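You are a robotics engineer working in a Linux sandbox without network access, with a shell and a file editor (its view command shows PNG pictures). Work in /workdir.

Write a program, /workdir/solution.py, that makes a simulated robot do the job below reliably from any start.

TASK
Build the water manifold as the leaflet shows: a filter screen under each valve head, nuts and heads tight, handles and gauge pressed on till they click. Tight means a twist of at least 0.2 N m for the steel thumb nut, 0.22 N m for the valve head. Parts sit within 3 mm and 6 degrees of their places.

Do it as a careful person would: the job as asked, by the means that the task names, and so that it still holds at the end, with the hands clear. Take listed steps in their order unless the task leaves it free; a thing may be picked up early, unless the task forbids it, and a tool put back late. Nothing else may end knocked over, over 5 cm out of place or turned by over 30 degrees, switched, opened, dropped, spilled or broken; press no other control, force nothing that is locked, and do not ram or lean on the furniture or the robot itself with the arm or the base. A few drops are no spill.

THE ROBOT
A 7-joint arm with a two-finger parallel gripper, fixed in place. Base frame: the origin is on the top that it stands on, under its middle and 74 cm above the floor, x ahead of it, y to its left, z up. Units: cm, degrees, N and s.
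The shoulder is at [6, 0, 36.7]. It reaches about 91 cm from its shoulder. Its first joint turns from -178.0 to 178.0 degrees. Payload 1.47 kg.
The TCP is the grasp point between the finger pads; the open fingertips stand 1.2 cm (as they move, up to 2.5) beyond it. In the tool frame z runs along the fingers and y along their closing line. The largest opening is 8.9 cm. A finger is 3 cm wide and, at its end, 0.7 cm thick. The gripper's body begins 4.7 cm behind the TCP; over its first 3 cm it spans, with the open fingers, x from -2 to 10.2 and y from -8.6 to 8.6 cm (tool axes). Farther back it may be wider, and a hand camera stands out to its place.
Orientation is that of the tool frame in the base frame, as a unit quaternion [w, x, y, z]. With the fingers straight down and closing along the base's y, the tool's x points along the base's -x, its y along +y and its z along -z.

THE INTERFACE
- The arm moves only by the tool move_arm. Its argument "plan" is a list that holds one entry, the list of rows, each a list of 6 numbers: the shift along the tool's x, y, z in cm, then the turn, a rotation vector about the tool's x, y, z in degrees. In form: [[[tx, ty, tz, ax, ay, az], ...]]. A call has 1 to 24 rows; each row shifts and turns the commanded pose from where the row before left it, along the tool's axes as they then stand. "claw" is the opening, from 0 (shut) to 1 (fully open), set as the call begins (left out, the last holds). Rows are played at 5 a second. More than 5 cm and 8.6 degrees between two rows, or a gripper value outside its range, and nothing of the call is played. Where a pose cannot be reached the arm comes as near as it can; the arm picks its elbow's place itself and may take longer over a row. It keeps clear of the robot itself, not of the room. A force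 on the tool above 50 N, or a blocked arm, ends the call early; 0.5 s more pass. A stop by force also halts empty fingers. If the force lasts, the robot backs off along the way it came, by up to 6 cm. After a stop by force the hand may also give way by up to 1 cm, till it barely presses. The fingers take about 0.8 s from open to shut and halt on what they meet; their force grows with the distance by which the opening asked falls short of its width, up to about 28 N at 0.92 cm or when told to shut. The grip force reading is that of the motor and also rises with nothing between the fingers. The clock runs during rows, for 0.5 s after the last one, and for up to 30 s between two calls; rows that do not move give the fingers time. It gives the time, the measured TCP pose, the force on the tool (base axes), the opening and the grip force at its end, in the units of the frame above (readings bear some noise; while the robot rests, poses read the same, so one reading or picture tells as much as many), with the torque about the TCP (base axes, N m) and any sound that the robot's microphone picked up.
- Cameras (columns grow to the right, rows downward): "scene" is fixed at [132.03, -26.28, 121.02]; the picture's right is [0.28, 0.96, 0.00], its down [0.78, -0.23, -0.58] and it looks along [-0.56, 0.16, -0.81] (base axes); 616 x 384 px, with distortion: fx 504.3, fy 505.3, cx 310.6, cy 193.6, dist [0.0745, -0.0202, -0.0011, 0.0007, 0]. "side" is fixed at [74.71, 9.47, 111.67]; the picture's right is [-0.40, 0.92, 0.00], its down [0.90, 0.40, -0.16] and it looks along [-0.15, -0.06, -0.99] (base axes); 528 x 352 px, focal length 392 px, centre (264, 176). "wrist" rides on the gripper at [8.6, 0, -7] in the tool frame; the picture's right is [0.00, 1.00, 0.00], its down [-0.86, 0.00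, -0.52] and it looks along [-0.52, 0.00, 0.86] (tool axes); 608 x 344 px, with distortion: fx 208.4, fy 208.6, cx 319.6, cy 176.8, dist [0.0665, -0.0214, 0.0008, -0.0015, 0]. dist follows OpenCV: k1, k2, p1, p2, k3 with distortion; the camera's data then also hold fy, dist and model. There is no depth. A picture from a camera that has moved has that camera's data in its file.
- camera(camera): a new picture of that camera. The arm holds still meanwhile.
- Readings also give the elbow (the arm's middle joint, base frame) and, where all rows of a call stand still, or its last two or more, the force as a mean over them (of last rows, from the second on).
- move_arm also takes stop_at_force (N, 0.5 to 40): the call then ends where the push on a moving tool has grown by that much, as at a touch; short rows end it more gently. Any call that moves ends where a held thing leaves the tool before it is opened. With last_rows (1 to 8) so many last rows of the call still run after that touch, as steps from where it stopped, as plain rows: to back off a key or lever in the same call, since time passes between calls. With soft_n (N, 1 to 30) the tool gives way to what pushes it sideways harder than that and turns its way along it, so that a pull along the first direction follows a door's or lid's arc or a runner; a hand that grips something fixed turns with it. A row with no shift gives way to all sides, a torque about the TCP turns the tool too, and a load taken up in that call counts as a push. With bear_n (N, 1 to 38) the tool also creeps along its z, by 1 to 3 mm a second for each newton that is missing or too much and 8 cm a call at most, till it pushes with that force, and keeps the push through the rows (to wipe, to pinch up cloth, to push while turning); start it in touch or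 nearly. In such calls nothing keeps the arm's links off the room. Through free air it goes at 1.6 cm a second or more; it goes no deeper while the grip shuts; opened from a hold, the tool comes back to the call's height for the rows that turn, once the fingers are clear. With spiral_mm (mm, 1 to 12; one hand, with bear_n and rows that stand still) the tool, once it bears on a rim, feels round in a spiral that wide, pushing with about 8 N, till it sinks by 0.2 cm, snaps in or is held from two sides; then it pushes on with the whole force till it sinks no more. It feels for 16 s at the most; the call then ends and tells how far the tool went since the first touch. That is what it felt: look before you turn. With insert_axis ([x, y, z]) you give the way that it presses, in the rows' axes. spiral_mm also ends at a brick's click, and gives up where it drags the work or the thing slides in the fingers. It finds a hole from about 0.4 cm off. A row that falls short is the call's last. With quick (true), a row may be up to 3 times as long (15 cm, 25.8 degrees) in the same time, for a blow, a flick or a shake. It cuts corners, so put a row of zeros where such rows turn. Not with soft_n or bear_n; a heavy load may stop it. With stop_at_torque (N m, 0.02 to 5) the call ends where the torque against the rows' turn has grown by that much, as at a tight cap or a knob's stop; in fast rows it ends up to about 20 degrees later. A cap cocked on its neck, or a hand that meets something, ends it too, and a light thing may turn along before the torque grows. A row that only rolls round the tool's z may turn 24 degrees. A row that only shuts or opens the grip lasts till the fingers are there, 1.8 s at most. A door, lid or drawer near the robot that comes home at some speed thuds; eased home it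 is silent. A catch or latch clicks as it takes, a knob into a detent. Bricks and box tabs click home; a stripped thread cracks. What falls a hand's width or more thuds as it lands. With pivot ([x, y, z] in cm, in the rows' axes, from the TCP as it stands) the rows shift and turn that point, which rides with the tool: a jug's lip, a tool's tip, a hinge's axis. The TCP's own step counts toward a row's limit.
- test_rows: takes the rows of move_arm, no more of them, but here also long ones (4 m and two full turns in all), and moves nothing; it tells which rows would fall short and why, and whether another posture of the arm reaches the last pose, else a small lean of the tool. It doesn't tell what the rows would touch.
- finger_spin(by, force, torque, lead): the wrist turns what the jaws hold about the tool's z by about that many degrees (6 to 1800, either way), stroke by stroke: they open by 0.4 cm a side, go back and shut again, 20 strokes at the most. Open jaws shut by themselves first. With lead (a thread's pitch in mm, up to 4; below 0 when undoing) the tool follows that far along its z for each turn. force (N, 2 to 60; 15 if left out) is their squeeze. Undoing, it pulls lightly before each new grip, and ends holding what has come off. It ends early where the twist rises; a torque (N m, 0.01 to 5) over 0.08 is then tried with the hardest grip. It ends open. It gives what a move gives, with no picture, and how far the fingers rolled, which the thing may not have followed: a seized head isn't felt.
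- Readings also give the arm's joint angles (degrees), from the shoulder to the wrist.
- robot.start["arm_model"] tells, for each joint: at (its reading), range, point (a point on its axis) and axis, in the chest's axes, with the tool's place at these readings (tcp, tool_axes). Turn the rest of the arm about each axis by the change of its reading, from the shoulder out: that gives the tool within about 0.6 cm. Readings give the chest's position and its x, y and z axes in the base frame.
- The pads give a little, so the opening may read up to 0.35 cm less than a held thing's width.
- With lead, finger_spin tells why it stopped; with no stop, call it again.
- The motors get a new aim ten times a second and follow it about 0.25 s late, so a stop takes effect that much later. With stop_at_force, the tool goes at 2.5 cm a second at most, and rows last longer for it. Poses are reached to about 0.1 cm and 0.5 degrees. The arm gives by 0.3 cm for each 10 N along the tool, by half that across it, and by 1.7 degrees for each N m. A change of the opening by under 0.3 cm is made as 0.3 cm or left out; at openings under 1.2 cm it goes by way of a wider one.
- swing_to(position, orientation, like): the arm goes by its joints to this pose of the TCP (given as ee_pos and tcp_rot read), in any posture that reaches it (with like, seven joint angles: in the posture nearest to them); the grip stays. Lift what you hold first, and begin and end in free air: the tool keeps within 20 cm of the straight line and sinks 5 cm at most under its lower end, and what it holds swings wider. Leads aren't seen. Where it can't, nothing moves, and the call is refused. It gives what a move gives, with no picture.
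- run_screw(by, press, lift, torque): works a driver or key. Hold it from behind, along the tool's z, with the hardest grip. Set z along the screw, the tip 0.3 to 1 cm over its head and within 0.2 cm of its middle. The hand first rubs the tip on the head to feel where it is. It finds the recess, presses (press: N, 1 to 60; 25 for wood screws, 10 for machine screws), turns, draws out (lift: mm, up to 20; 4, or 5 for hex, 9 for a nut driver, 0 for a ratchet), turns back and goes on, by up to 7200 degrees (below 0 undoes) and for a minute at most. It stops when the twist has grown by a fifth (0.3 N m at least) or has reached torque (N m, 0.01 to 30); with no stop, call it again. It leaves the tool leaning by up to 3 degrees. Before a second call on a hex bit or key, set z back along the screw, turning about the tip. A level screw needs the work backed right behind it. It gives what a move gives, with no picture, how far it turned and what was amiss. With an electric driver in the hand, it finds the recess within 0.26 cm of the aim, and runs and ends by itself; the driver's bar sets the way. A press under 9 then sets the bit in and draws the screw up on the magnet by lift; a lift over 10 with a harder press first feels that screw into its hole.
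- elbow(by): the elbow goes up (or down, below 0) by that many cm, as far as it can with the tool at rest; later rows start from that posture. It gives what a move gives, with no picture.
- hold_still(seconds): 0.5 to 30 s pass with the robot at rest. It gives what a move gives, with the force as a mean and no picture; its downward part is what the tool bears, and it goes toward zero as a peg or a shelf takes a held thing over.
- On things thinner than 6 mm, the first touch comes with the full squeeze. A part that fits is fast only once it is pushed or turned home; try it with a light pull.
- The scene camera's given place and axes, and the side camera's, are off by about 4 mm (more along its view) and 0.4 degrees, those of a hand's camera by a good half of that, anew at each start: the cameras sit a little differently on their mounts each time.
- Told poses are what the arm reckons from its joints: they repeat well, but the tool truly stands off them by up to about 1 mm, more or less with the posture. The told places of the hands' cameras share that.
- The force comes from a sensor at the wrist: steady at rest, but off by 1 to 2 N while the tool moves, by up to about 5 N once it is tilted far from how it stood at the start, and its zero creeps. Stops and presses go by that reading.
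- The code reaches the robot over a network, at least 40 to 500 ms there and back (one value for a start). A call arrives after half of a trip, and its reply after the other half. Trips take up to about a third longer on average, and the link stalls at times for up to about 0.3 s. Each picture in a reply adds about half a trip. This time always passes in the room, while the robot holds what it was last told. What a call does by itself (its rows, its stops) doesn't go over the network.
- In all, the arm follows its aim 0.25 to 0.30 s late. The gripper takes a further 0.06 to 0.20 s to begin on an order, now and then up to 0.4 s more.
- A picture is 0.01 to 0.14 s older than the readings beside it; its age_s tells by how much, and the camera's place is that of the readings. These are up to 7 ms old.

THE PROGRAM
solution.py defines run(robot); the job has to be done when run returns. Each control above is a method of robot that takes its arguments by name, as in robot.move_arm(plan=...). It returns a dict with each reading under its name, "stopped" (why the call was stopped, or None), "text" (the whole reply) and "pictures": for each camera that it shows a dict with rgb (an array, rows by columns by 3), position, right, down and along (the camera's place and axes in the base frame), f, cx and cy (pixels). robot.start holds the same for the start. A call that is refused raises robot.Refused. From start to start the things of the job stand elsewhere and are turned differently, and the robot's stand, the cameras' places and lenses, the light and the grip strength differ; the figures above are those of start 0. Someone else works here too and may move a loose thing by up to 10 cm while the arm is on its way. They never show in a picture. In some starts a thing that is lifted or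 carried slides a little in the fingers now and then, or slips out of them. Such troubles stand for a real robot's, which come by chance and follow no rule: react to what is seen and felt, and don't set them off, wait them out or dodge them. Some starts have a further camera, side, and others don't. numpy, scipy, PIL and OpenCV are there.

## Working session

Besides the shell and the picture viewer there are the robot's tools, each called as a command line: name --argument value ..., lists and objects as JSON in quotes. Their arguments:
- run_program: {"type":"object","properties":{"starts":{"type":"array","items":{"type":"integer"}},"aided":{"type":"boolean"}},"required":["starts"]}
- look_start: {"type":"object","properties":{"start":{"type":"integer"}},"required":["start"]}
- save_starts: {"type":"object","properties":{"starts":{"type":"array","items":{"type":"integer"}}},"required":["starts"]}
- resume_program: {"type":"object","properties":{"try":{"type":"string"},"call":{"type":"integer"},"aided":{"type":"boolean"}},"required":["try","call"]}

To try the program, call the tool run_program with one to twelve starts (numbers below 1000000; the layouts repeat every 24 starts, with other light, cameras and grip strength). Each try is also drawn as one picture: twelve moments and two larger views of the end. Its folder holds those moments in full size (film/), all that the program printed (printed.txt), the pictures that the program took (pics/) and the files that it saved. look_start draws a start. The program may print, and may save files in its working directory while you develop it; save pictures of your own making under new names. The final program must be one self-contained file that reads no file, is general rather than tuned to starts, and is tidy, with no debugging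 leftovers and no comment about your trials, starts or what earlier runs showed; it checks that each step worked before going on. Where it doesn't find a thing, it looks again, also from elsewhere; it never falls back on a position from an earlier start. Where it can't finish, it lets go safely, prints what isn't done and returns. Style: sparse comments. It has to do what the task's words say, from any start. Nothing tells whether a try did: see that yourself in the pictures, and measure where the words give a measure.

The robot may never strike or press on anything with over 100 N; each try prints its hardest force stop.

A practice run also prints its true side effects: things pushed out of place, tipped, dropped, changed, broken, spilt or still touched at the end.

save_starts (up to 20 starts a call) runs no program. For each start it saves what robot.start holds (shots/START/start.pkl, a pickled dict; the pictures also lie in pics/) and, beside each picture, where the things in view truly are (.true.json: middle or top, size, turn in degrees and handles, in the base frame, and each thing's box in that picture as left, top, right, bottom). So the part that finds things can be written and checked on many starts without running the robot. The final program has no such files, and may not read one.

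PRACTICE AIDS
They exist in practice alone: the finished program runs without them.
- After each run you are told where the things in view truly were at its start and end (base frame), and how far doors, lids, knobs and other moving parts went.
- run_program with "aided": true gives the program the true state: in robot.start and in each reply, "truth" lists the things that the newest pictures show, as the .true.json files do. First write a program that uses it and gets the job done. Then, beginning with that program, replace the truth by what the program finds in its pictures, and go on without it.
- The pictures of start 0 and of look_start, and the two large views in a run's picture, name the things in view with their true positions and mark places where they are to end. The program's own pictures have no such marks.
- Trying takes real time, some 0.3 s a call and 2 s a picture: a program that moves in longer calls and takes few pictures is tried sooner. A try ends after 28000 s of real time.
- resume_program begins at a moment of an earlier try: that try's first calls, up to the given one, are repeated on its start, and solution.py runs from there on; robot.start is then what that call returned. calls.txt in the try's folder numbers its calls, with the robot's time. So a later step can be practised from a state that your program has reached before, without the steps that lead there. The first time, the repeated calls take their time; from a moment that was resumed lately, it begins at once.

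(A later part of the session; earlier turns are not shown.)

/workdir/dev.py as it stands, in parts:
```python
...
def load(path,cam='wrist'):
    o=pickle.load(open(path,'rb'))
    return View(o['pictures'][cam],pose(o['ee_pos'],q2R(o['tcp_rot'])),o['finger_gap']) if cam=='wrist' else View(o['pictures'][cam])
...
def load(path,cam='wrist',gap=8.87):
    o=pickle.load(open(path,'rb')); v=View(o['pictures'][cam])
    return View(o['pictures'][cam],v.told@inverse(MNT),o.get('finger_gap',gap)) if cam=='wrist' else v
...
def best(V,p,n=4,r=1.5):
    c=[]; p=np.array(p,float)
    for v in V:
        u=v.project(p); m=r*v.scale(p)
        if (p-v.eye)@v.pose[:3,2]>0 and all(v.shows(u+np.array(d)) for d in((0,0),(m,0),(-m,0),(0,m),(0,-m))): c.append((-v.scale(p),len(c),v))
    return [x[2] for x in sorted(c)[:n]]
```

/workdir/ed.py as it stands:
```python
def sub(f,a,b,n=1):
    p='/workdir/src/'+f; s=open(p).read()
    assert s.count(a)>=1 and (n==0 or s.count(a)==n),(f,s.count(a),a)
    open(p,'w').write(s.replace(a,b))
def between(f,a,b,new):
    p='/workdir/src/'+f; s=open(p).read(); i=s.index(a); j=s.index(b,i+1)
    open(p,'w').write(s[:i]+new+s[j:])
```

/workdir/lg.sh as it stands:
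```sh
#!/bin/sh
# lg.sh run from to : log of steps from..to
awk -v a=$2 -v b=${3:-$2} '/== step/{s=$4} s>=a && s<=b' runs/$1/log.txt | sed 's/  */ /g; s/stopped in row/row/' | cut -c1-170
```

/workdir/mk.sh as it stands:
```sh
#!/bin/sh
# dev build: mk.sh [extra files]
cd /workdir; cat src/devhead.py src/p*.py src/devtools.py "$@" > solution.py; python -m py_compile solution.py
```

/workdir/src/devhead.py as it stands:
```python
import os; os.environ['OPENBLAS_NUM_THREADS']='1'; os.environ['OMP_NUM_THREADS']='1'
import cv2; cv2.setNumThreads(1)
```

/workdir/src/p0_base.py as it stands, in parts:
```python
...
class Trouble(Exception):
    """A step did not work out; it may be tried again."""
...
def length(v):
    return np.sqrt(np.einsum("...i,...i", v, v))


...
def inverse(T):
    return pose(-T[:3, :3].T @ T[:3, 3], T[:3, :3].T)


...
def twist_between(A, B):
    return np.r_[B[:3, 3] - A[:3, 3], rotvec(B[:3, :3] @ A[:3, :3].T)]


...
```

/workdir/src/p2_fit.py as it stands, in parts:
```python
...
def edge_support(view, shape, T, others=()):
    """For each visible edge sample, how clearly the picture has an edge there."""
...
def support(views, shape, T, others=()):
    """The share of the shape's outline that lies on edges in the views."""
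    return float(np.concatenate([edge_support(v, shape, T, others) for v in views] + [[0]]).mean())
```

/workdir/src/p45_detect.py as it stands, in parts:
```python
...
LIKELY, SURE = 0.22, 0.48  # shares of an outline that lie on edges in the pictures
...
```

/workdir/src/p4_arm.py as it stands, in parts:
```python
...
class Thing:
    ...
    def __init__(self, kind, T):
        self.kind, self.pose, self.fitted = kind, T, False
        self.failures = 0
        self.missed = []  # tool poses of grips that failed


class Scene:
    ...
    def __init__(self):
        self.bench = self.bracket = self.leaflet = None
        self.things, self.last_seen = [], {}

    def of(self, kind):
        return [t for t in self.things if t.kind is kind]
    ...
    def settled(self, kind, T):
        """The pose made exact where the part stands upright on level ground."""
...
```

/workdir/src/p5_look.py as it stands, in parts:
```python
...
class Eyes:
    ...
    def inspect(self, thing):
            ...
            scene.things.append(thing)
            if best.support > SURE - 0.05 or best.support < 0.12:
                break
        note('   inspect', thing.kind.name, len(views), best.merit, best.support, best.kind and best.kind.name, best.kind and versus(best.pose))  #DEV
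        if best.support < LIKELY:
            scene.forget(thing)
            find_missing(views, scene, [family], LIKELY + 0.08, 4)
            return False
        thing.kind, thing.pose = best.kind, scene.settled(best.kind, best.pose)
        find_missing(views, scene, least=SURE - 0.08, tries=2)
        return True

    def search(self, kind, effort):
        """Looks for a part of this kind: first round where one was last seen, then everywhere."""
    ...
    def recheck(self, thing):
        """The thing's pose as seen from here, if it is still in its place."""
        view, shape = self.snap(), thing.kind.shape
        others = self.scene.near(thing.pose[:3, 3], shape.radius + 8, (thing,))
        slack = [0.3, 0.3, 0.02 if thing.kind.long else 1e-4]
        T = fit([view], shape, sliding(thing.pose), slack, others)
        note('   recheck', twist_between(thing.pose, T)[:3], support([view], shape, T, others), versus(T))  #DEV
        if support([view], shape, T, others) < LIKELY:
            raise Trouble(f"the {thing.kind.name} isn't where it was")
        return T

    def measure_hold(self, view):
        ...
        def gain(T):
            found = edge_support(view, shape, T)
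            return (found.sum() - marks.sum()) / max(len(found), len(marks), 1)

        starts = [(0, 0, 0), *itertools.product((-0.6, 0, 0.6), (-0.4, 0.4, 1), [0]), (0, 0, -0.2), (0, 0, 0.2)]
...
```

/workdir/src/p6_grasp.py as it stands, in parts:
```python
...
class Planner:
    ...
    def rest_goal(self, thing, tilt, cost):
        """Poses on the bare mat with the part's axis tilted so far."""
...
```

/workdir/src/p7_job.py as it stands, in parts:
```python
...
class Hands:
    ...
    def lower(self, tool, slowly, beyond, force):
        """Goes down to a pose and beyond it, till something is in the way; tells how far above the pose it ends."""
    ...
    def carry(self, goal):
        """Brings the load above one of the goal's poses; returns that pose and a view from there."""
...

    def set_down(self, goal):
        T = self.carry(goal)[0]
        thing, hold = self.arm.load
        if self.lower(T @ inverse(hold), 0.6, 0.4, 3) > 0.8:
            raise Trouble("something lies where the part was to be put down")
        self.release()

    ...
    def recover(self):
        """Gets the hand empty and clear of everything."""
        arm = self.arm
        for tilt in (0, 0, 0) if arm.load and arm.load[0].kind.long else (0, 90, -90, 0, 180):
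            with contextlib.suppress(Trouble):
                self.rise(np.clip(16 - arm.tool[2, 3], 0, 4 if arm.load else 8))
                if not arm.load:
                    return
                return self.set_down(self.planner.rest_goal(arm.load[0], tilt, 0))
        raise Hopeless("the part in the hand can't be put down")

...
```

```bash
cd /workdir && cat src/p6_grasp.py
```

```text
# ---------------------------------------------------------------- choosing grips and places

ABOVE = 5.0
STEEP = -np.cos(np.radians(69))
PITCHES = np.arange(-180, 180, 7.5)
YAWS = range(0, 360, 15)
SPARE_OPENING = {2.4: 0, 1.6: 0.3, 1.0: 1.2, 0.6: 3}  # cm beyond the part's width: cost
Grasp = collections.namedtuple("Grasp", "cost tool hold opening joints goal")
Placing = collections.namedtuple("Placing", "cost pose joints")
Goal = collections.namedtuple("Goal", "poses costs final")


def fingertips(*openings):
    return np.array([(x, side * (gap / 2 + y), tip_depth(gap))
                     for gap in openings for x in (-1.5, -0.5, 0.5, 1.5) for side in (-1, 1) for y in (0, 0.7)])


@functools.lru_cache(None)
def pad_grips(kind):
    """Tool poses in the part's frame that close along its y, a row for each pitch, and how poor each hold is."""
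    low, high = kind.band
    tip = tip_depth(kind.width)
    offsets = list(itertools.product(np.linspace(-1.5, 1.5, 13), np.arange(-0.4, 1.3, 0.1)))
    grips = np.array([[pose((low + high) / 2 * Z, turn(Y, pitch) @ downward(0)) @ pose((across, 0, depth - tip))
                       for across, depth in offsets] for pitch in PITCHES])
    band = apply_each(np.linalg.inv(grips), np.outer(np.linspace(low, high, 20), Z))
    margin = np.minimum(1.5 - np.abs(band[..., 0]), tip - band[..., 2])
    cover = ramp(margin, 0, 0.15).mean(-1)
    costs = 4 * (1 - cover) ** 1.5 + 2 * ramp(-margin.max(-1), -0.9, 0) ** 2 + np.abs(offsets) @ (0.4, 0.1)
    return grips, np.where(cover * (high - low) > 0.45, costs, np.inf)


def stances(thing, exact):
    """Ways to set the jaws: (the part's pose once they have shut, the grip's place on the part, cost)."""
    T, kind = thing.pose, thing.kind
    if kind.long:
        slides = {0: 0, 2: 0.5, 4.5: 1.5} if kind is CLAMPS else {0: 0, 1: 2.5, 2: 6}
        turns = [(0, 0)] if exact else [(0, roll) for roll in (0, -8, 8, -16, 16)]
        if kind is CLAMPS and not exact:
            turns += itertools.product((-45, -32, -18, 18, 32, 45), (-8, 0, 8))
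        return [(nudged(T @ pose(way * x * X), np.r_[[0] * 5, np.radians(yaw)]) @ pose(-way * x * X),
                 pose(way * x * X, turn(X, roll) @ turn(Z, spin)), cost + (roll / 11) ** 2 + abs(yaw) / 10)
                for yaw, roll in turns for spin in (0, 180)
                for x, cost in slides.items() for way in ((1, -1) if x else (1,))]
    level = heading(T[2, :2]) if abs(T[2, 2]) < 0.98 else 0
    ends = [T, T @ pose(rotation=turn(Z, level) @ turn(Y, 180) @ turn(Z, -level))] if kind is SCREENS else [T]
    on_corners = kind is HEADS and T[2, 2] > 0.98
    return [(end, flat_pose(0, 0, 0, level + spin), on_corners * abs(wrap(spin, 60)) / 6)
            for end in ends for spin in YAWS]


def span_between_jaws(thing, tool):
    """The opening at which the jaws would first touch the part; a clamp bar may lie askew between them."""
    sine = min(abs(tool[:3, 1] @ thing.pose[:3, 0]), 0.9) * thing.kind.long
    return (thing.kind.width + 3.1 * sine) / np.sqrt(1 - sine ** 2)


def likeness(tools, tool):
    """Near 1 for tool poses whose fingers stand like those of the given one, else near 0."""
    sines = [length(np.cross(tools[:, :3, i], tool[:3, i])) for i in (1, 2)]
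    return np.exp(-length(tools[:, :3, 3] - tool[:3, 3]) / 2 - 3 * sines[0] - sines[1])


def tightness(gap):
    return np.where(gap < 0.08, np.inf, 4 * np.maximum(0, 0.8 - gap) ** 2 + 0.3 * np.maximum(0, 2 - gap))


def grazing(gaps):
    return np.where(gaps > 0.1, 1.3 * ramp(-gaps, -0.3, -0.1), np.inf)


class Planner:
    """Chooses how to take a part so that it can also be put where it has to go."""

    def __init__(self, arm, scene):
        self.arm, self.kin, self.scene = arm, arm.kin, scene

    def postures_above(self, tools):
        """Postures a little above these tool poses, and their costs; infinite where either is out of reach."""
        joints, usable = self.kin.postures(tools)
        above, reached = self.kin.solve(pose(ABOVE * Z) @ tools, joints, rounds=8)
        costs = awkwardness(joints) + 2 * ramp(tools[:, 2, 2], -1, 0) + 2 * ramp(tools[:, 2, 2], -0.58, STEEP)
        costs += ramp(-tools[:, 2, 0], 0.1, 0.6)  # the camera comes low
        costs += tightness(np.minimum(*(self.scene.arm_gaps(*self.kin.links(q)) for q in (joints, above))) - 0.7)
        return above, np.where(usable & reached & (np.abs(above - joints).max(1) < 30), costs, np.inf)

    def crowding(self, tool, opening, cloud):
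        return tightness(min(self.scene.hand_gap(shifted(tool, up * Z), opening, cloud) for up in (0, 1.5, ABOVE)))

    def placing(self, thing, hold, goal, start):
        """The best of the goal's poses for a part that is held so; None if none will do."""
        kind = thing.kind
        spin = np.eye(4) if kind.long else flat_pose(0, 0, 0, -90 - heading(hold[1, :2]))
        poses = goal.poses @ spin
        tools = poses @ inverse(hold)
        joints, costs = self.postures_above(tools)
        costs += goal.costs + joint_time(joints, start) / 5
        if goal.final and kind.thread:
            costs += np.abs(joints[:, 6] + 50) / 25
        best = None
        for i in np.argsort(costs):
            if costs[i] >= (best.cost if best else np.inf):
                break
            cloud = self.scene.cloud(poses[i, :3, 3], (thing,))
            cost = costs[i] + self.crowding(tools[i], kind.width + 1.4, cloud)
            if cost < (best.cost if best else np.inf):
                best = Placing(cost, poses[i], joints[i])
        return best

    def seat_goal(self, kind, seat):
        yaws = YAWS if not kind.long else (0, 180) if kind is CLAMPS else (0,)
        height = kind.rim - 0.35 if kind is SCREENS else kind.entered
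        return Goal(np.array([seat @ flat_pose(0, 0, height, yaw) for yaw in yaws]), 0, True)

    def free_spots(self, thing):
        """Bare places on the mat that the arm reaches with ease."""
        spots = level_grid(np.arange(MAT_SPAN[0] + 5, MAT_SPAN[1] - 4.9, 1.5),
                           np.arange(MAT_SPAN[2] + 5, MAT_SPAN[3] - 3.9, 1.5), MAT_TOP).reshape(-1, 3)
        inset, exposed = MAT_SPAN[1] - np.abs(spots[:, 0]), ramp(TABLE_EDGE - spots[:, 1], -20, -8)
        spots = apply(self.scene.bench, spots)
        bodies = self.scene.bodies((thing,)) + [(LEAFLET_STAND, self.scene.leaflet)]
        room = np.min([shape.gap(apply(inverse(T), spots + 0.4 * Z)) for shape, T in bodies], 0)
        room = np.minimum(room, inset + 2) - thing.kind.shape.radius
        reach = length((spots - SHOULDER)[:, :2])
        costs = (12 * ramp(-room, -6, 0) ** 2 + 10 * ramp(np.abs(reach - 50), 8, 22) ** 2
                 + length(spots - thing.pose[:3, 3]) / 40 + 1.5 * exposed + 50 * (room < 0.5))
        chosen = []
        for ranking, most in ((costs, 2), (costs + 9 * self.crosses(thing, spots), 3)):
            for i in np.argsort(ranking)[:150]:
                if len(chosen) < most and costs[i] < costs.min() + 4 and all(length(spots[i] - s) > 7 for s in chosen):
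                    chosen.append(spots[i])
        return chosen

    def crosses(self, thing, spots):
        """For each spot, whether the part's way there leads over the bracket."""
        ways = apply(inverse(self.scene.bracket), np.linspace(thing.pose[:3, 3], spots, 20))
        return (np.abs(ways[..., :2]) < (13.5, 9.5)).all(-1).any(0)

    def rest_goal(self, thing, tilt, cost):
        """Poses on the bare mat with the part's axis tilted so far."""
        shape = thing.kind.shape
        poses = np.array([pose(spot - (shape.corners @ R[2]).min() * Z, R)
                          for spot in self.free_spots(thing) for R in resting([tilt], YAWS)])
        costs = cost + 1.5 * self.crosses(thing, poses[:, :3, 3])
        costs += [tightness(self.scene.gap(apply(T, shape.cloud) + 0.8 * Z, (thing,))) for T in poses]
        return Goal(poses, costs + (self.raising_costs(thing, poses) if abs(tilt) > 45 else 0), False)

    def raising_costs(self, thing, poses):
        """How hard it would be to stand the part up from each of these lying poses."""
        costs = []
        for lean, camera in ((55, Z), (35, -Z)):
            ways = [turn(np.cross(Z, T[:3, 2]), lean) @ -Z for T in poses]
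            tools = np.array([pose(T[:3, 3] - 2.5 * way + 0.5 * Z, frame(way, camera)) for T, way in zip(poses, ways)])
            costs.append([cost if np.isinf(cost) else
                          cost + self.crowding(tool, thing.kind.width + 1.6, self.scene.cloud(tool[:3, 3], (thing,)))
                          for tool, cost in zip(tools, self.postures_above(tools)[1])])
        return np.minimum(np.min(costs, 0), 10)

    def grasp(self, thing, goal):
        """The best grasp with which the part can be brought to one of the goal's poses; None if there is none."""
        kind = thing.kind
        grips, poor = pad_grips(kind)
        tips = apply_each(grips, fingertips(kind.width, kind.width + 1.6))
        if goal.final:
            poor = np.where(tips[..., 2].min(-1) >= kind.floor, poor, np.inf)
        else:
            poor = poor + grazing(apply(goal.poses[0], tips)[..., 2].min(-1) - MAT_TOP)
        poor = np.where((goal.poses[0] @ grips)[..., 2, 2] < STEEP, poor, np.inf)
        if goal.final and kind.thread:
            poor = np.where((PITCHES == 0)[:, None] & (np.abs(grips[..., 0, 3]) < 0.01), poor, np.inf)
        options, on_bench = [], inverse(self.scene.bench)
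        for T, place, cost in stances(thing, goal.final):
            for row in np.flatnonzero(((T @ place @ grips[:, 0])[:, 2, 2] < STEEP) & np.isfinite(poor).any(1)):
                cells = np.flatnonzero(np.isfinite(poor[row]))
                costs = poor[row, cells] + grazing(BENCH.gap(apply(on_bench @ T @ place, tips[row, cells])).min(-1))
                if np.isfinite(costs.min()):
                    grip = place @ grips[row, cells[costs.argmin()]]
                    options.append((cost + costs.min(), T @ grip, inverse(grip)))
        return self.best_grasp(thing, goal, *map(np.array, zip(*options))) if options else None

    def best_grasp(self, thing, goal, costs, tools, holds):
        joints, awkward = self.postures_above(tools)
        costs = costs + awkward + 4 * np.abs(tools[:, 2, 1]) + 5 * sum(likeness(tools, T) for T in thing.missed)
        cloud = self.scene.cloud(thing.pose[:3, 3], (thing,))
        picks = []
        for i in np.argsort(costs):
            if np.isinf(costs[i]) or len(picks) >= 60:
                break
            span = span_between_jaws(thing, tools[i])
            openings = ((min(span + spare, WIDEST), cost) for spare, cost in SPARE_OPENING.items())
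            cost, opening = min((cost + self.crowding(tools[i], gap, cloud), gap) for gap, cost in openings)
            if span > thing.kind.width + 0.5:
                cost += tightness(self.scene.gap(apply(tools[i] @ holds[i], thing.kind.shape.cloud) + Z, (thing,)))
            if np.isfinite(cost):
                picks.append(Grasp(costs[i] + cost, tools[i], holds[i], opening, joints[i], goal))
        placed = ((pick, self.placing(thing, pick.hold, goal, pick.joints)) for pick in sorted(picks, key=cost_of))
        whole = (pick._replace(cost=pick.cost + placing.cost) for pick, placing in placed if placing)
        return min(itertools.islice(whole, 8), key=cost_of, default=None)

    def plan(self, thing, seat):
        """A grasp that takes the part to its seat, or else to a better pose on the mat."""
        grasp = self.grasp(thing, self.seat_goal(thing.kind, seat))
        detours = [(0, 5)] if thing.kind.long else [(0, 5), (12, 7), (-12, 7), (90, 11), (-90, 11), (112, 14), (-112, 14)]
        for tilt, cost in detours:
            if (grasp is None or grasp.cost > cost + 4) and (thing.kind is not GAUGES or abs(tilt) > 45):
                other = self.grasp(thing, self.rest_goal(thing, tilt, cost))
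                grasp = min(filter(None, (grasp, other)), key=cost_of, default=None)
        if grasp is None:
            raise Trouble(f"the {thing.kind.name} can't be gripped where it lies")
        return grasp


cost_of = operator.attrgetter("cost")
```

```bash
cd /workdir && grep -h "hold True" runs/02[3-7]*/log.txt runs/018*/log.txt | sed 's/  */ /g' | cut -c1-120 | awk '{$1="";$2="";$3="";print}' | sort -k12 | head -90; cat src/p1_parts.py
```

```text
   slip [-0.01 -0.13] 1.85 sup 0.37 0.12 px 2.0 true ?
   slip [-0.09 -0.21] -0.97 sup 0.1 0.24 px 3.74 true ?
   slip [-0.14 0.29] -0.72 sup 0.24 0.36 px 1.74 true ?
   slip [0.02 0.12] 0.15 sup 0.43 0.1 px 1.69 true handle [ 0.04 -0. 0.02] tilt 1/0
   slip [-0.12 0.25] -2.16 sup 0.27 0.19 px 4.33 true er bar [ 0.02 -0.61 -0.34] tilt 2/0
   slip [-0.06 0.24] 6.25 sup 0.53 0.09 px 2.45 true mp bar [ 0.08 0.01 -0.01] tilt 0/0
   slip [0.46 0.35] 1.81 sup 0.18 0.14 px 14.24 true er bar [ 0.45 -0.59 -0.47] tilt 0/0
   slip [-0.11 -0.09] 0.33 sup 0.52 0.13 px 2.3 true mp bar [-0.06 -0.07 -0.15] tilt 0/0
   slip [-0.16 0.41] -4.64 sup 0.29 0.43 px 2.08 true mp bar [-0.14 0.02 0.29] tilt 5/0
   slip [-0.38 0.26] -1.62 sup 0.44 0.17 px 1.66 true mp bar [-0.35 0.01 0.27] tilt 2/0
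   slip [-0.28 0.34] 7.52 sup 0.38 0.12 px 2.17 true mp bar [-0.68 0. 0.62] tilt 4/0
   slip [-0.27 0.55] 7.13 sup 0.41 0.15 px 2.62 true mp bar [0.02 0.08 0.02] tilt 3/16
   slip [0.02 0.13] -0.21 sup 0.53 0.12 px 1.73 true mp bar [0.15 0.02 0.07] tilt 0/0
   slip [0.09 0.1 ] 4.32 sup 0.37 0.12 px 2.58 true e head [ 0.03 -0.02 -0.06] tilt 90/90
   slip [-0.06 0.2 ] -0.98 sup 0.45 0.14 px 1.94 true e head [-0. -0.03 0.17] tilt 0/0
   slip [ 0.15 -0.01] 2.24 sup 0.25 0.12 px 1.76 true e head [-0.02 0.02 0.12] tilt 90/90
   slip [ 0.01 -0.16] -2.17 sup 0.45 0.13 px 2.32 true e head [-0.03 0.06 -0.16] tilt 11/12
   slip [-0.08 0.3 ] -1.4 sup 0.31 0.18 px 3.81 true er bar [ 0.01 -0.46 -0.3 ] tilt 2/0
   slip [ 0.03 -0.03] -1.21 sup 0.28 0.08 px 2.52 true er bar [-0.08 -0.57 -0.53] tilt 0/0
   slip [-0.05 0.32] 0.71 sup 0.26 0.21 px 4.24 true e head [ 0. -0.06 0.27] tilt 0/0
   slip [-0. 0.52] 0.66 sup 0.2 0.24 px 7.62 true e head [ 0.07 -0.06 0.51] tilt 0/0
   slip [0.09 0.15] -0.12 sup 0.16 0.15 px 3.55 true e head [ 0.14 -0.04 0.1 ] tilt 1/0
   slip [-0.06 0.19] 4.25 sup 0.38 0.09 px 2.21 true e head [-0.01 -0.03 -0.06] tilt 0/0
   slip [-0.09 0.27] 0.1 sup 0.32 0.15 px 1.91 true e head [-0.02 -0.01 0.13] tilt 13/12
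   slip [0.01 0.16] 0.02 sup 0.3 0.1 px 1.98 true e head [-0.09 0.02 0.14] tilt 90/90
   slip [-0.04 0.24] 0.9 sup 0.23 0.12 px 2.08 true e head [-0.1 0.03 0.34] tilt 107/108
   slip [0.06 0.06] 1.63 sup 0.64 0.18 px 1.72 true e head [0.02 0.02 0.09] tilt 1/1
   slip [0.42 1.11] -1.03 sup 0.14 0.45 px 19.76 true e head [0.42 0. 1.25] tilt 0/0
   slip [ 0.74 -0.66] 1.09 sup 0.17 0.15 px 1.73 true mp bar [ 0.12 0.02 -0.04] tilt 6/11
   slip [0.19 0.09] 2.44 sup 0.1 0.35 px 3.39 true mb nut [ 0.15 0.05 -0.02] tilt 180/180
   slip [-0.15 0.02] 0.94 sup 0.46 0.18 px 1.66 true mb nut [-0.02 0.01 -0.08] tilt 0/0
   slip [-0.14 -0.01] -0.52 sup 0.5 0.12 px 1.95 true mb nut [-0.07 -0.02 -0.09] tilt 0/0
   slip [-0.15 -0.03] 0.52 sup 0.52 0.11 px 2.27 true mb nut [-0.11 0.05 -0. ] tilt 2/0
   slip [ 0.06 -0.7 ] 10.81 sup 0.26 0.09 px 6.42 true mp bar [ 0.07 0.07 -0. ] tilt 4/0


# ---------------------------------------------------------------- the things of the job

MAT_TOP = 1.2
MAT_SPAN = (-42, 42, -18, 14)
TABLE_EDGE = -22.3
BAR_Y, STUD_X, PORT_X, PORT_TOP = 4.4, 10.3, 5.5, 2.7
SEAT_Z, SADDLE_TOP, STUD_TOP = 2.7, 4.6, 7.7
HALF_TURN = flat_pose(0, 0, 0, 180)
ALONG_X = pose(rotation=turn(Y, 90))


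def twice(*solids):
    return [*solids, *(s.at(HALF_TURN) for s in solids)]


def hole(radius, z, way=1):
    return drum(radius, z, z + 0.02 * way, "hole", sides=16)


def bracket_shape():
    saddle = twice(box(9.52, 11.1, -7.18, 7.18, 1.7, SEAT_Z, "black"),
                   box(9.52, 11.1, -3.0, 3.0, SEAT_Z, SADDLE_TOP, "black"),
                   box(9.52, 11.1, 5.8, 7.18, SEAT_Z, SADDLE_TOP, "black"),
                   box(9.52, 11.1, -7.18, -5.8, SEAT_Z, SADDLE_TOP, "black"),
                   drum(0.27, SADDLE_TOP, STUD_TOP, "steel", sides=12).at(pose((STUD_X, 0, 0))))
    return Shape(box(-13.45, 13.45, -9.45, 8.45, MAT_TOP, 1.7, "steel"),
                 box(-8.5, 8.5, 3.2, 5.6, 1.7, 1.72, "red"), box(-2.2, 2.2, 0.3, 1.7, 1.7, 1.72, "red"),
                 box(-8.5, 8.5, -5.6, -3.2, 1.7, 1.72, "blue"), box(-2.2, 2.2, -8.9, -7.5, 1.7, 1.72, "blue"), *saddle)


def bar_shape(colour):
    def octagon(flat, x0, x1, paint):
        return drum(flat / np.cos(np.pi / 8), x0, x1, paint, sides=8, phase=22.5).at(ALONG_X)

    solids = [octagon(1.3, -11.3, 11.3, "brass"),
              *twice(octagon(1.6, 8.1, 9.4, colour), drum(1.2, 11.3, 12.48, "brass").at(ALONG_X))]
    for x in (-PORT_X, PORT_X):
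        solids += [s.at(pose((x, 0, 0))) for s in (drum(1.18, 0.6, PORT_TOP, "brass"), hole(0.83, PORT_TOP))]
        solids.append(drum(0.7, 1.3, 2.7, "brass").at(pose((x, 0, 0.2), turn(X, 90))))
    if colour == "blue":
        solids += [drum(0.86, 1.1, PORT_TOP, "brass"), hole(0.56, PORT_TOP)]
    return Shape(*solids)


def handle_shape(colour):
    ring = np.array([turn(Z, a) @ (1.83, y, 0) for a in (0, 90, 180, 270) for y in (-0.15, 0.15)])
    lobes = Solid(ring - 0.4 * Z, ring + 0.9 * Z, True, colour)
    return Shape(lobes, lobes.at(flat_pose(0, 0, 0, 45)), drum(0.9, -0.9, -0.4, colour),
                 drum(0.71, 0.9, 0.94, "white"), hole(0.38, -0.9, -1))


BRACKET = bracket_shape()
HOT_BAR, COLD_BAR = bar_shape("red"), bar_shape("blue")
CLAMP = Shape(box(-6.6, 6.6, -0.75, 0.75, -0.7, 0.7, "steel"), hole(0.35, 0.7), hole(0.35, -0.7, -1))
NUT = Shape(drum(1.23, -0.4, 0.89, "steel"), drum(0.73, -0.89, -0.4, "steel"), hole(0.29, 0.89), hole(0.29, -0.89, -1))
SCREEN = Shape(drum(0.74, -0.6, 0.6, "mesh"), *(drum(0.75, 0.6 * s, 1.3 * s, "white", top=0.65) for s in (1, -1)))
HEAD = Shape(drum(1.79, -2.45, -0.2, "brass", sides=6, phase=30), drum(1.58, -0.2, 0.15, "brass", top=1.44),
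             drum(1.02, 0.15, 1.32, "brass"), drum(0.34, 1.32, 2.42, "brass"), hole(1.28, -2.45, -1))
RED_HANDLE, BLUE_HANDLE = handle_shape("red"), handle_shape("blue")
GAUGE = Shape(drum(1.98, 0.4, 2.0, "black"), drum(1.83, 2.0, 2.04, "white"), drum(0.74, -0.3, 0.4, "brass"),
              drum(0.47, -2.0, -0.3, "brass"))
RING = Shape(drum(1.6, -0.7, 0.7, "brown"), hole(0.55, 0.7))


def resting(tilts, yaws, spins=(0,), about=Y):
    return [turn(Z, yaw) @ turn(about, tilt) @ turn(Z, spin) for tilt in tilts for yaw in yaws for spin in spins]


class Kind:
    """A sort of part.

    paint and rests: its telling colour and the ways it may lie.
    width and band: its width in the jaws and the span of its z that they may hold.
    floor: the lowest z of the part that the fingertips may reach at its seat.
    heights: its height where it would meet the seat's rim, where it is entered, and where it is home.
    """

    def __init__(self, name, shape, count, paint, rests, width=0, band=(), floor=0, heights=(0, 0, 0), thread=None):
        self.name, self.shape, self.count, self.paint, self.rests = name, shape, count, paint, rests
        self.width, self.band, self.floor, self.thread = width, band, floor, thread
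        self.rim, self.entered, self.home = heights
        self.long = shape.radius > 4
        self.yaws = (0, 20, 40) if shape is HEAD else (0,)


Thread = collections.namedtuple("Thread", "lead torque")
ROUND, FINE = range(0, 360, 20), range(0, 360, 6)
HOT, COLD = (Kind(name, shape, 1, "brass", resting([0], FINE), 2.6, (-0.7, 0.55), -1.7, (5.9, 4.1, 4.1))
             for name, shape in (("hot bar", HOT_BAR), ("cold bar", COLD_BAR)))
CLAMPS = Kind("clamp bar", CLAMP, 2, "pale", resting([0, 90], FINE[:30], about=X) + resting([10], FINE),
              1.5, (-0.5, 0.7), -1.2, (8.4, 6.1, 6.1))
NUTS = Kind("thumb nut", NUT, 2, "pale", resting([0, 180], [0]) + resting([90], ROUND),
            2.4, (-0.4, 0.89), -0.65, (8.6, 8.3, 7.7), Thread(1.0, 0.28))
SCREENS = Kind("filter screen", SCREEN, 4, "pale", resting([0], [0]) + resting([90], ROUND[:9]),
               1.5, (0.2, 1.3), -0.8, (8.1, 6.7, 6.7))
HEADS = Kind("valve head", HEAD, 4, "brass", resting([0], ROUND[:3]) + resting([65, 90, 110, 130], ROUND, [30]),
             3.6, (-1.7, -0.2), -2.2, (9.25, 8.95, 8.2), Thread(2.0, 0.31))
REDS, BLUES = (Kind(paint + " handle", shape, 2, paint, resting([0, 180], [0, 15, 30]) + resting([30, 90], ROUND),
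                    3.7, (-0.4, 0.9), -1.6, (11.5, 10.6, 10.5))
               for paint, shape in (("red", RED_HANDLE), ("blue", BLUE_HANDLE)))
GAUGES = Kind("gauge", GAUGE, 1, "pale", resting([0, 180], [0]) + resting([55, 90], ROUND),
              3.9, (0.4, 2.0), -1.0, (8.8, 7.58, 7.35))
RINGS = Kind("ring", RING, 1, "brown", resting([0], [0]))
FAMILIES = [(HOT, COLD), (GAUGES,), (CLAMPS,), (REDS,), (BLUES,), (HEADS,), (RINGS,), (NUTS, SCREENS)]

BENCH = Shape(box(-150, 150, TABLE_EDGE, 60, -4, 0), box(*MAT_SPAN, 0, MAT_TOP))
LEAFLET = Shape(Solid([(-21.1, 0, 0.4), (21.1, 0, 0.4), (21.1, 0.05, 0.4), (-21.1, 0.05, 0.4)],
                      [(-21.1, 15.1, 26.5), (21.1, 15.1, 26.5), (21.1, 15.15, 26.5), (-21.1, 15.15, 26.5)]))
LEAFLET_STAND = Shape(Solid([(-21.2, -0.3, 0), (21.2, -0.3, 0), (21.2, 17, 0), (-21.2, 17, 0)],
                            [(-21.2, 15.1, 26.7), (21.2, 15.1, 26.7), (21.2, 17, 26.7), (-21.2, 17, 26.7)]))
SHOULDER = np.array([6.0, 0.0, 36.7])
STAND = Shape(box(-18, 12.5, -13.3, 22.2, 6.8, 10), drum(10, 0, 7, sides=12),
              drum(6.4, 10, 12, sides=12).at(pose((6, 0, 0))),
              drum(5.2, 12, 32, sides=12).at(pose((6, 0, 0))),
              drum(3.5, 10, 120, sides=12).at(pose((-10.9, 16.5, 0))))
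CAMERA_MOUNT = pose((8.55, 0, -7.03), frame((-0.517, 0, 0.856), Y))


@functools.lru_cache(None)
def hand_model(gap):
    """The hand's shape and points on its edges, in the tool frame."""
    tip, inner = tip_depth(gap), gap / 2
    wedge = Solid(slab(1.55, inner, inner + 2.9, tip - 6), slab(1.55, inner, inner + 0.7, tip))
    shape = Shape(*twice(wedge, *finger_solids(gap)[2:4]),
                  box(-2, 2, -3, 3, -7.7, -4.7), box(-3.9, 3.9, -5.5, 5.5, -15, -7.7),
                  box(-5.6, -3.9, -2, 2, -14.5, -8), box(3.9, 8, -1.2, 1.2, -14.5, -8),
                  box(-2.2, 2.2, -2.2, 2.2, -2.7, 0).at(CAMERA_MOUNT), drum(4.4, -26, -15, sides=8))
    return shape, np.vstack([shape.corners, shape.wire(2.0)])
```

```bash
cd /workdir && cat > tmp/s.py <<'EOF'
import glob,re,collections
R=collections.defaultdict(list)
for f in glob.glob('runs/02[3-7]*/log.txt')+glob.glob('runs/018*/log.txt'):
    last=None
    for l in open(f):
        m=re.search(r'inspect ([a-z ]+) \d ([-\d.e]+) ([\d.]+)',l)
        if m: last=(m[1],float(m[3]))
        m=re.search(r'recheck \[(.*?)\] ([\d.]+) (.*)',l)
        if m and last: R[last[0]].append((round(float(m[2])/last[1],2),float(m[2]),'?' in m[3]))
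for k,v in R.items(): print(k,len(v),sorted(v)[:7])
EOF
python tmp/s.py; grep -n "^LIKELY\|^SURE\|LIKELY, SURE\|SURE, LIKELY" src/*.py
```

```text
hot bar 39 [(0.07, 0.04, True), (0.09, 0.06, True), (0.12, 0.07, True), (0.14, 0.08, True), (0.14, 0.08, True), (0.28, 0.13, True), (0.86, 0.43, False)]
cold bar 27 [(0.86, 0.49, False), (0.89, 0.48, False), (0.9, 0.56, False), (0.93, 0.54, False), (0.96, 0.43, False), (0.97, 0.56, False), (0.97, 0.59, False)]
clamp bar 50 [(0.33, 0.24, True), (0.8, 0.66, False), (0.93, 0.71, False), (1.02, 0.67, False), (1.05, 0.8, False), (1.07, 0.74, False), (1.08, 0.78, False)]
thumb nut 62 [(0.76, 0.41, False), (0.77, 0.34, False), (0.83, 0.48, False), (0.84, 0.43, False), (0.87, 0.48, False), (0.88, 0.5, False), (0.88, 0.52, False)]
filter screen 91 [(0.73, 0.44, False), (0.78, 0.51, False), (0.8, 0.56, False), (0.81, 0.42, False), (0.82, 0.59, False), (0.83, 0.44, False), (0.85, 0.55, False)]
valve head 194 [(0.72, 0.39, False), (0.73, 0.48, False), (0.74, 0.45, False), (0.75, 0.44, False), (0.76, 0.42, False), (0.78, 0.4, False), (0.78, 0.43, False)]
red handle 42 [(0.89, 0.48, True), (0.89, 0.51, False), (0.91, 0.5, False), (0.91, 0.5, True), (0.91, 0.52, True), (0.92, 0.46, True), (0.92, 0.54, True)]
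blue handle 43 [(0.84, 0.41, True), (0.89, 0.51, True), (0.91, 0.53, True), (0.92, 0.49, True), (0.93, 0.53, True), (0.94, 0.48, True), (0.95, 0.42, True)]
gauge 21 [(0.9, 0.69, True), (0.91, 0.71, True), (0.91, 0.72, True), (0.93, 0.7, True), (0.94, 0.58, True), (0.94, 0.74, True), (0.94, 0.75, True)]
src/p45_detect.py:5:LIKELY, SURE = 0.22, 0.48  # shares of an outline that lie on edges in the pictures
```

```bash
cd /workdir && cat > tmp/s.py <<'EOF'
import glob,re,collections
for f in sorted(glob.glob('runs/0[12]*/log.txt')):
    n=0; out=[]; step=''
    for l in open(f):
        if '== step' in l: step=l.split()[3]
        if re.search(r'^\s*\d+\s+shut',l): n+=1; gap=re.search(r'gap ([\d.]+)',l)[1]
        m=re.search(r'TROUBLE (.*?) t ([\d.]+) B \[(.*?)\]',l)
        if m: out.append('s%s #%d %s%s'%(step,n,m[1].replace('the ','').replace('out of fingers',''),' z%s g%s'%(m[3].split()[-1],gap) if 'slip' in m[1] else ''))
    if n>3 and '022' not in f: print(f.split('/')[1],n,'|'.join(out[:6]))
EOF
python tmp/s.py | cut -c1-330
```

```text
017_start0 23 s10 #10 valve head isn't where it was
017_start10 23 
017_start3 23 s3 #4 clamp bar doesn't go into its seat|s13 #21 valve head slipped  z9.32 g3.12|s15 #23 arm didn't get to its place
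017_start6 23 
018_start11 23 s0 #0 hot bar isn't where it was
018_start14 26 
018_start15 25 s13 #17 valve head slipped  z9.33 g3.6
018_start21 26 s12 #17 valve head slipped  z9.24 g3.6
018_start22 24 
018_start23 23 
018_start4 11 s10 #11 arm didn't get to its place|s10 #11 valve head can't be looked at|s10 #11 valve head can't be looked at|s10 #11 valve head can't be looked at|s10 #11 valve head can't be looked at|s10 #11 valve head can't be looked at
018_start7 27 s7 #7 arm didn't get to its place|s10 #11 valve head slipped  z9.62 g3.61|s10 #12 valve head can't be looked at|s10 #12 valve head can't be looked at|s10 #13 something lies where part was to be put down|s10 #14 something lies where part was to be put down
018_start8 26 s18 #25 arm didn't get to its place
018_start9 25 s11 #14 valve head slipped  z9.49 g3.59
023_start12 25 s0 #0 hot bar isn't where it was|s0 #1 injected|s1 #2 injected|s2 #3 injected|s3 #4 injected|s4 #5 injected
023_start16 28 s0 #1 injected|s1 #2 injected|s2 #3 injected|s3 #4 injected|s4 #5 injected|s4 #5 thumb nut didn't run down its thread and come tight
023_start18 25 s0 #1 injected|s1 #2 injected|s2 #3 injected|s3 #4 injected|s4 #5 injected|s4 #5 thumb nut didn't run down its thread and come tight
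024_start1 25 s11 #13 fingers don't get round valve head
024_start13 24 
024_start17 24 
024_start19 25 s0 #0 hot bar isn't where it was
024_start20 26 s0 #0 hot bar isn't where it was|s11 #13 valve head slipped  z8.66 g3.6|s12 #16 fingers don't get round valve head
024_start4 14 s10 #14 valve head doesn't sit in its place|s10 #14 valve head doesn't sit in its place|s10 #14 valve head doesn't sit in its place|s10 #14 valve head doesn't sit in its place|s10 #14 valve head doesn't sit in its place|s10 #14 valve head doesn't sit in its place
024_start5 27 s0 #0 hot bar isn't where it was
024_start7 23 
026_start4 14 
027_start52 4 s1 #2 bracket isn't where it was|s2 #3 fingers don't get round clamp bar|s2 #4 something lies where part was to be put down
027_start57 28 s1 #2 cold bar slipped  z16.29 g2.59|s1 #2 bracket isn't where it was|s1 #3 cold bar slipped  z11.46 g2.59|s2 #4 clamp bar can't be gripped where it lies|s2 #5 bracket isn't where it was|s4 #7 bracket isn't where it was
```

```bash
cd /workdir && cat > tmp/e.py <<'EOF'
from ed import *
f='src/p5_look.py'
sub(f,"""        thing.kind, thing.pose = best.kind, scene.settled(best.kind, best.pose)
""","""        thing.kind, thing.pose, thing.support = best.kind, scene.settled(best.kind, best.pose), best.support
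""")
sub(f,"""        if support([view], shape, T, others) < LIKELY:
            raise Trouble(f"the {thing.kind.name} isn't where""","""        if support([view], shape, T, others) < max(0.55 * thing.support, 0.15):
            raise Trouble(f"the {thing.kind.name} isn't where""")
sub(f,"""            found = edge_support(view, shape, T)
            return (found.sum() - marks.sum()) / max(len(found), len(marks), 1)
""","""            found, change = edge_support(view, shape, T), twist_between(expected, T)
            doubt = 0.2 * max(0, change[2]) + 0.25 * length(change[3:])
            return (found.sum() - marks.sum()) / max(len(found), len(marks), 1) - doubt
""")
f='src/p4_arm.py'
sub(f,"""        self.failures = 0
        self.missed""","""        self.support, self.failures = 0, 0
        self.missed""")
sub(f,"""        self.things, self.last_seen = [], {}
""","""        self.things, self.last_seen = [], {}
        self.bumps = []  # places where something unseen was felt
""")
f='src/p6_grasp.py'
sub(f,"""        chosen = []
        for ranking""","""        costs += sum(3 * (length(spots - bump) < 7) for bump in self.scene.bumps)
        chosen = []
        for ranking""")
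f='src/p7_job.py'
sub(f,"""    def set_down(self, goal):
        T = self.carry(goal)[0]
        thing, hold = self.arm.load
        if self.lower(T @ inverse(hold), 0.6, 0.4, 3) > 0.8:
            raise""","""    def set_down(self, goal, leeway=0.8):
        T = self.carry(goal)[0]
        thing, hold = self.arm.load
        if self.lower(T @ inverse(hold), 0.6, 0.4, 3) > leeway + 0.7 * thing.kind.long:
            self.scene.bumps.append(T[:3, 3])
            raise""")
sub(f,"""        for tilt in (0, 0, 0) if arm.load and arm.load[0].kind.long else (0, 90, -90, 0, 180):
""","""        tilts = (0, 0, 0, 0) if arm.load and arm.load[0].kind.long else (0, 90, -90, 0, 180, 90, -90)
        for attempt, tilt in enumerate(tilts):
""")
sub(f,"""self.planner.rest_goal(arm.load[0], tilt, 0))""","""self.planner.rest_goal(arm.load[0], tilt, 0), 1 + 0.3 * attempt)""")
EOF
PYTHONPATH=. python tmp/e.py && ./mk.sh && ./lg.sh 027_start57 10 10 | cut -c1-190 | head -40
```

```text
Traceback (most recent call last):
  File "/workdir/tmp/e.py", line 3, in <module>
    sub(f,"""        thing.kind, thing.pose = best.kind, scene.settled(best.kind, best.pose)
    ~~~^^^^^^^^^^^^^^^^^^^^^^^^^^^^^^^^^^^^^^^^^^^^^^^^^^^^^^^^^^^^^^^^^^^^^^^^^^^^^^^^^^^^^
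  File "/workdir/ed.py", line 2, in sub
    p='/workdir/src/'+f; s=open(p).read()
                           ~~~~^^^
FileNotFoundError: [Errno 2] No such file or directory: '/workdir/src/src/p5_look.py'
```

```bash
cd /workdir && cat ed.py; sed -i "s#f='src/#f='#" tmp/e.py; PYTHONPATH=. python tmp/e.py && ./mk.sh && ./lg.sh 027_start57 10 10 | cut -c1-190 | head -24; grep -n "def twist_between" -A4 src/p0_base.py
```

```text
def sub(f,a,b,n=1):
    p='/workdir/src/'+f; s=open(p).read()
    assert s.count(a)>=1 and (n==0 or s.count(a)==n),(f,s.count(a),a)
    open(p,'w').write(s.replace(a,b))
def between(f,a,b,new):
    p='/workdir/src/'+f; s=open(p).read(); i=s.index(a); j=s.index(b,i+1)
    open(p,'w').write(s[:i]+new+s[j:])
179 == step 10 valve head (5.5, 4.4) call 470 t 1164.9 wall 1299 cpu 192 mem 229 things 20
181 inspect valve head 2 0.97 0.55 valve head e head [ 0.03 0. -0.01] tilt 90/90
181 plan 10.95 0.0 tilt 52.5 open 6.0 at [ 18.69 -16.44 2.81] 90.0
182 recheck [-0.04 -0.01 0. ] 0.58 e head [ 0.07 0.01 -0.01] tilt 90/90
182 lower 0.01 [-0.01 0.01] t 1179.9 B [ 17.86 -16.36 4.18] F [0.1, -0.1, -0.7] gap 5.99 
182 shut t 1181.7 B [ 17.84 -16.33 4.2 ] F [-0.7, 0.1, -0.6] gap 3.59 
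182 lifted t 1183.3 B [ 17.82 -16.3 9.11] F [0.1, -0.2, -2.0] gap 3.59 
183 hold False slip [-0.11 0.12] 2.53 sup 0.56 0.03 px 0.81 true e head [-0. 0.05 0.03] tilt 90/90
183 carried t 1188.1 B [21.12 -7. 9.6 ] F [-0.1, -0.2, -1.7] gap 3.59 
184 hold False slip [-0.1 0.15] 1.49 sup 0.44 0.07 px 0.94 true e head [0. 0.01 0.08] tilt 1/0
184 lower 1.22 [ 0.07 -0.02] t 1191.1 B [21.16 -7.04 5.72] F [-0.1, -0.5, 1.2] gap 2.65 row 5: touch
184 lower 1.21 [-0.07 -0.02] t 1192.3 B [21.15 -6.9 5.71] F [-0.4, 0.2, 0.5] gap 2.65 row 3: touch
184 TROUBLE something lies where the part was to be put down t 1192.3 B [21.15 -6.9 5.71] F [-0.4, 0.2, 0.5] gap 2.65 row 3: touch
184 carried t 1194.8 B [21.2 -6.96 9.48] F [-0.2, -0.2, -1.6] gap 2.65 
185 hold True slip [0.42 1.11] -1.03 sup 0.14 0.45 px 19.76 true e head [0.42 0. 1.25] tilt 0/0
185 lower 0.07 [ 0.15 -0.05] t 1198.5 B [21.1 -7.43 5.74] F [-0.1, 0.0, -0.1] gap 2.65 row 10: touch
185 released t 1200.1 B [21.1 -7.33 5.73] F [0.0, -0.1, -0.4] gap 5.05 
187 inspect valve head 2 0.77 0.48 valve head e head [ 0.08 -0.07 -0.02] tilt 90/90
187 plan 10.2 0.0 tilt 37.5 open 6.0 at [ 25.35 -15.99 2.82] 90.0
188 recheck [ 0.05 -0.06 0. ] 0.57 e head [ 0.02 -0.01 -0.02] tilt 90/90
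188 lower 0.03 [-0.05 0.07] t 1221.1 B [ 25.92 -15.96 4.4 ] F [0.0, -0.4, 0.1] gap 6.05 
188 shut t 1222.7 B [ 25.93 -15.96 4.4 ] F [-0.1, -0.3, 0.4] gap 3.59 
188 lifted t 1224.3 B [ 25.89 -15.97 9.42] F [0.0, -0.3, -1.1] gap 3.59 
189 hold False slip [-0.06 0.09] 1.51 sup 0.6 0.19 px 0.65 true e head [-0.11 0.02 0.1 ] tilt 90/90
89:def twist_between(A, B):
90-    return np.r_[B[:3, 3] - A[:3, 3], rotvec(B[:3, :3] @ A[:3, :3].T)]
91-
92-
93-def distance(A, B):
```

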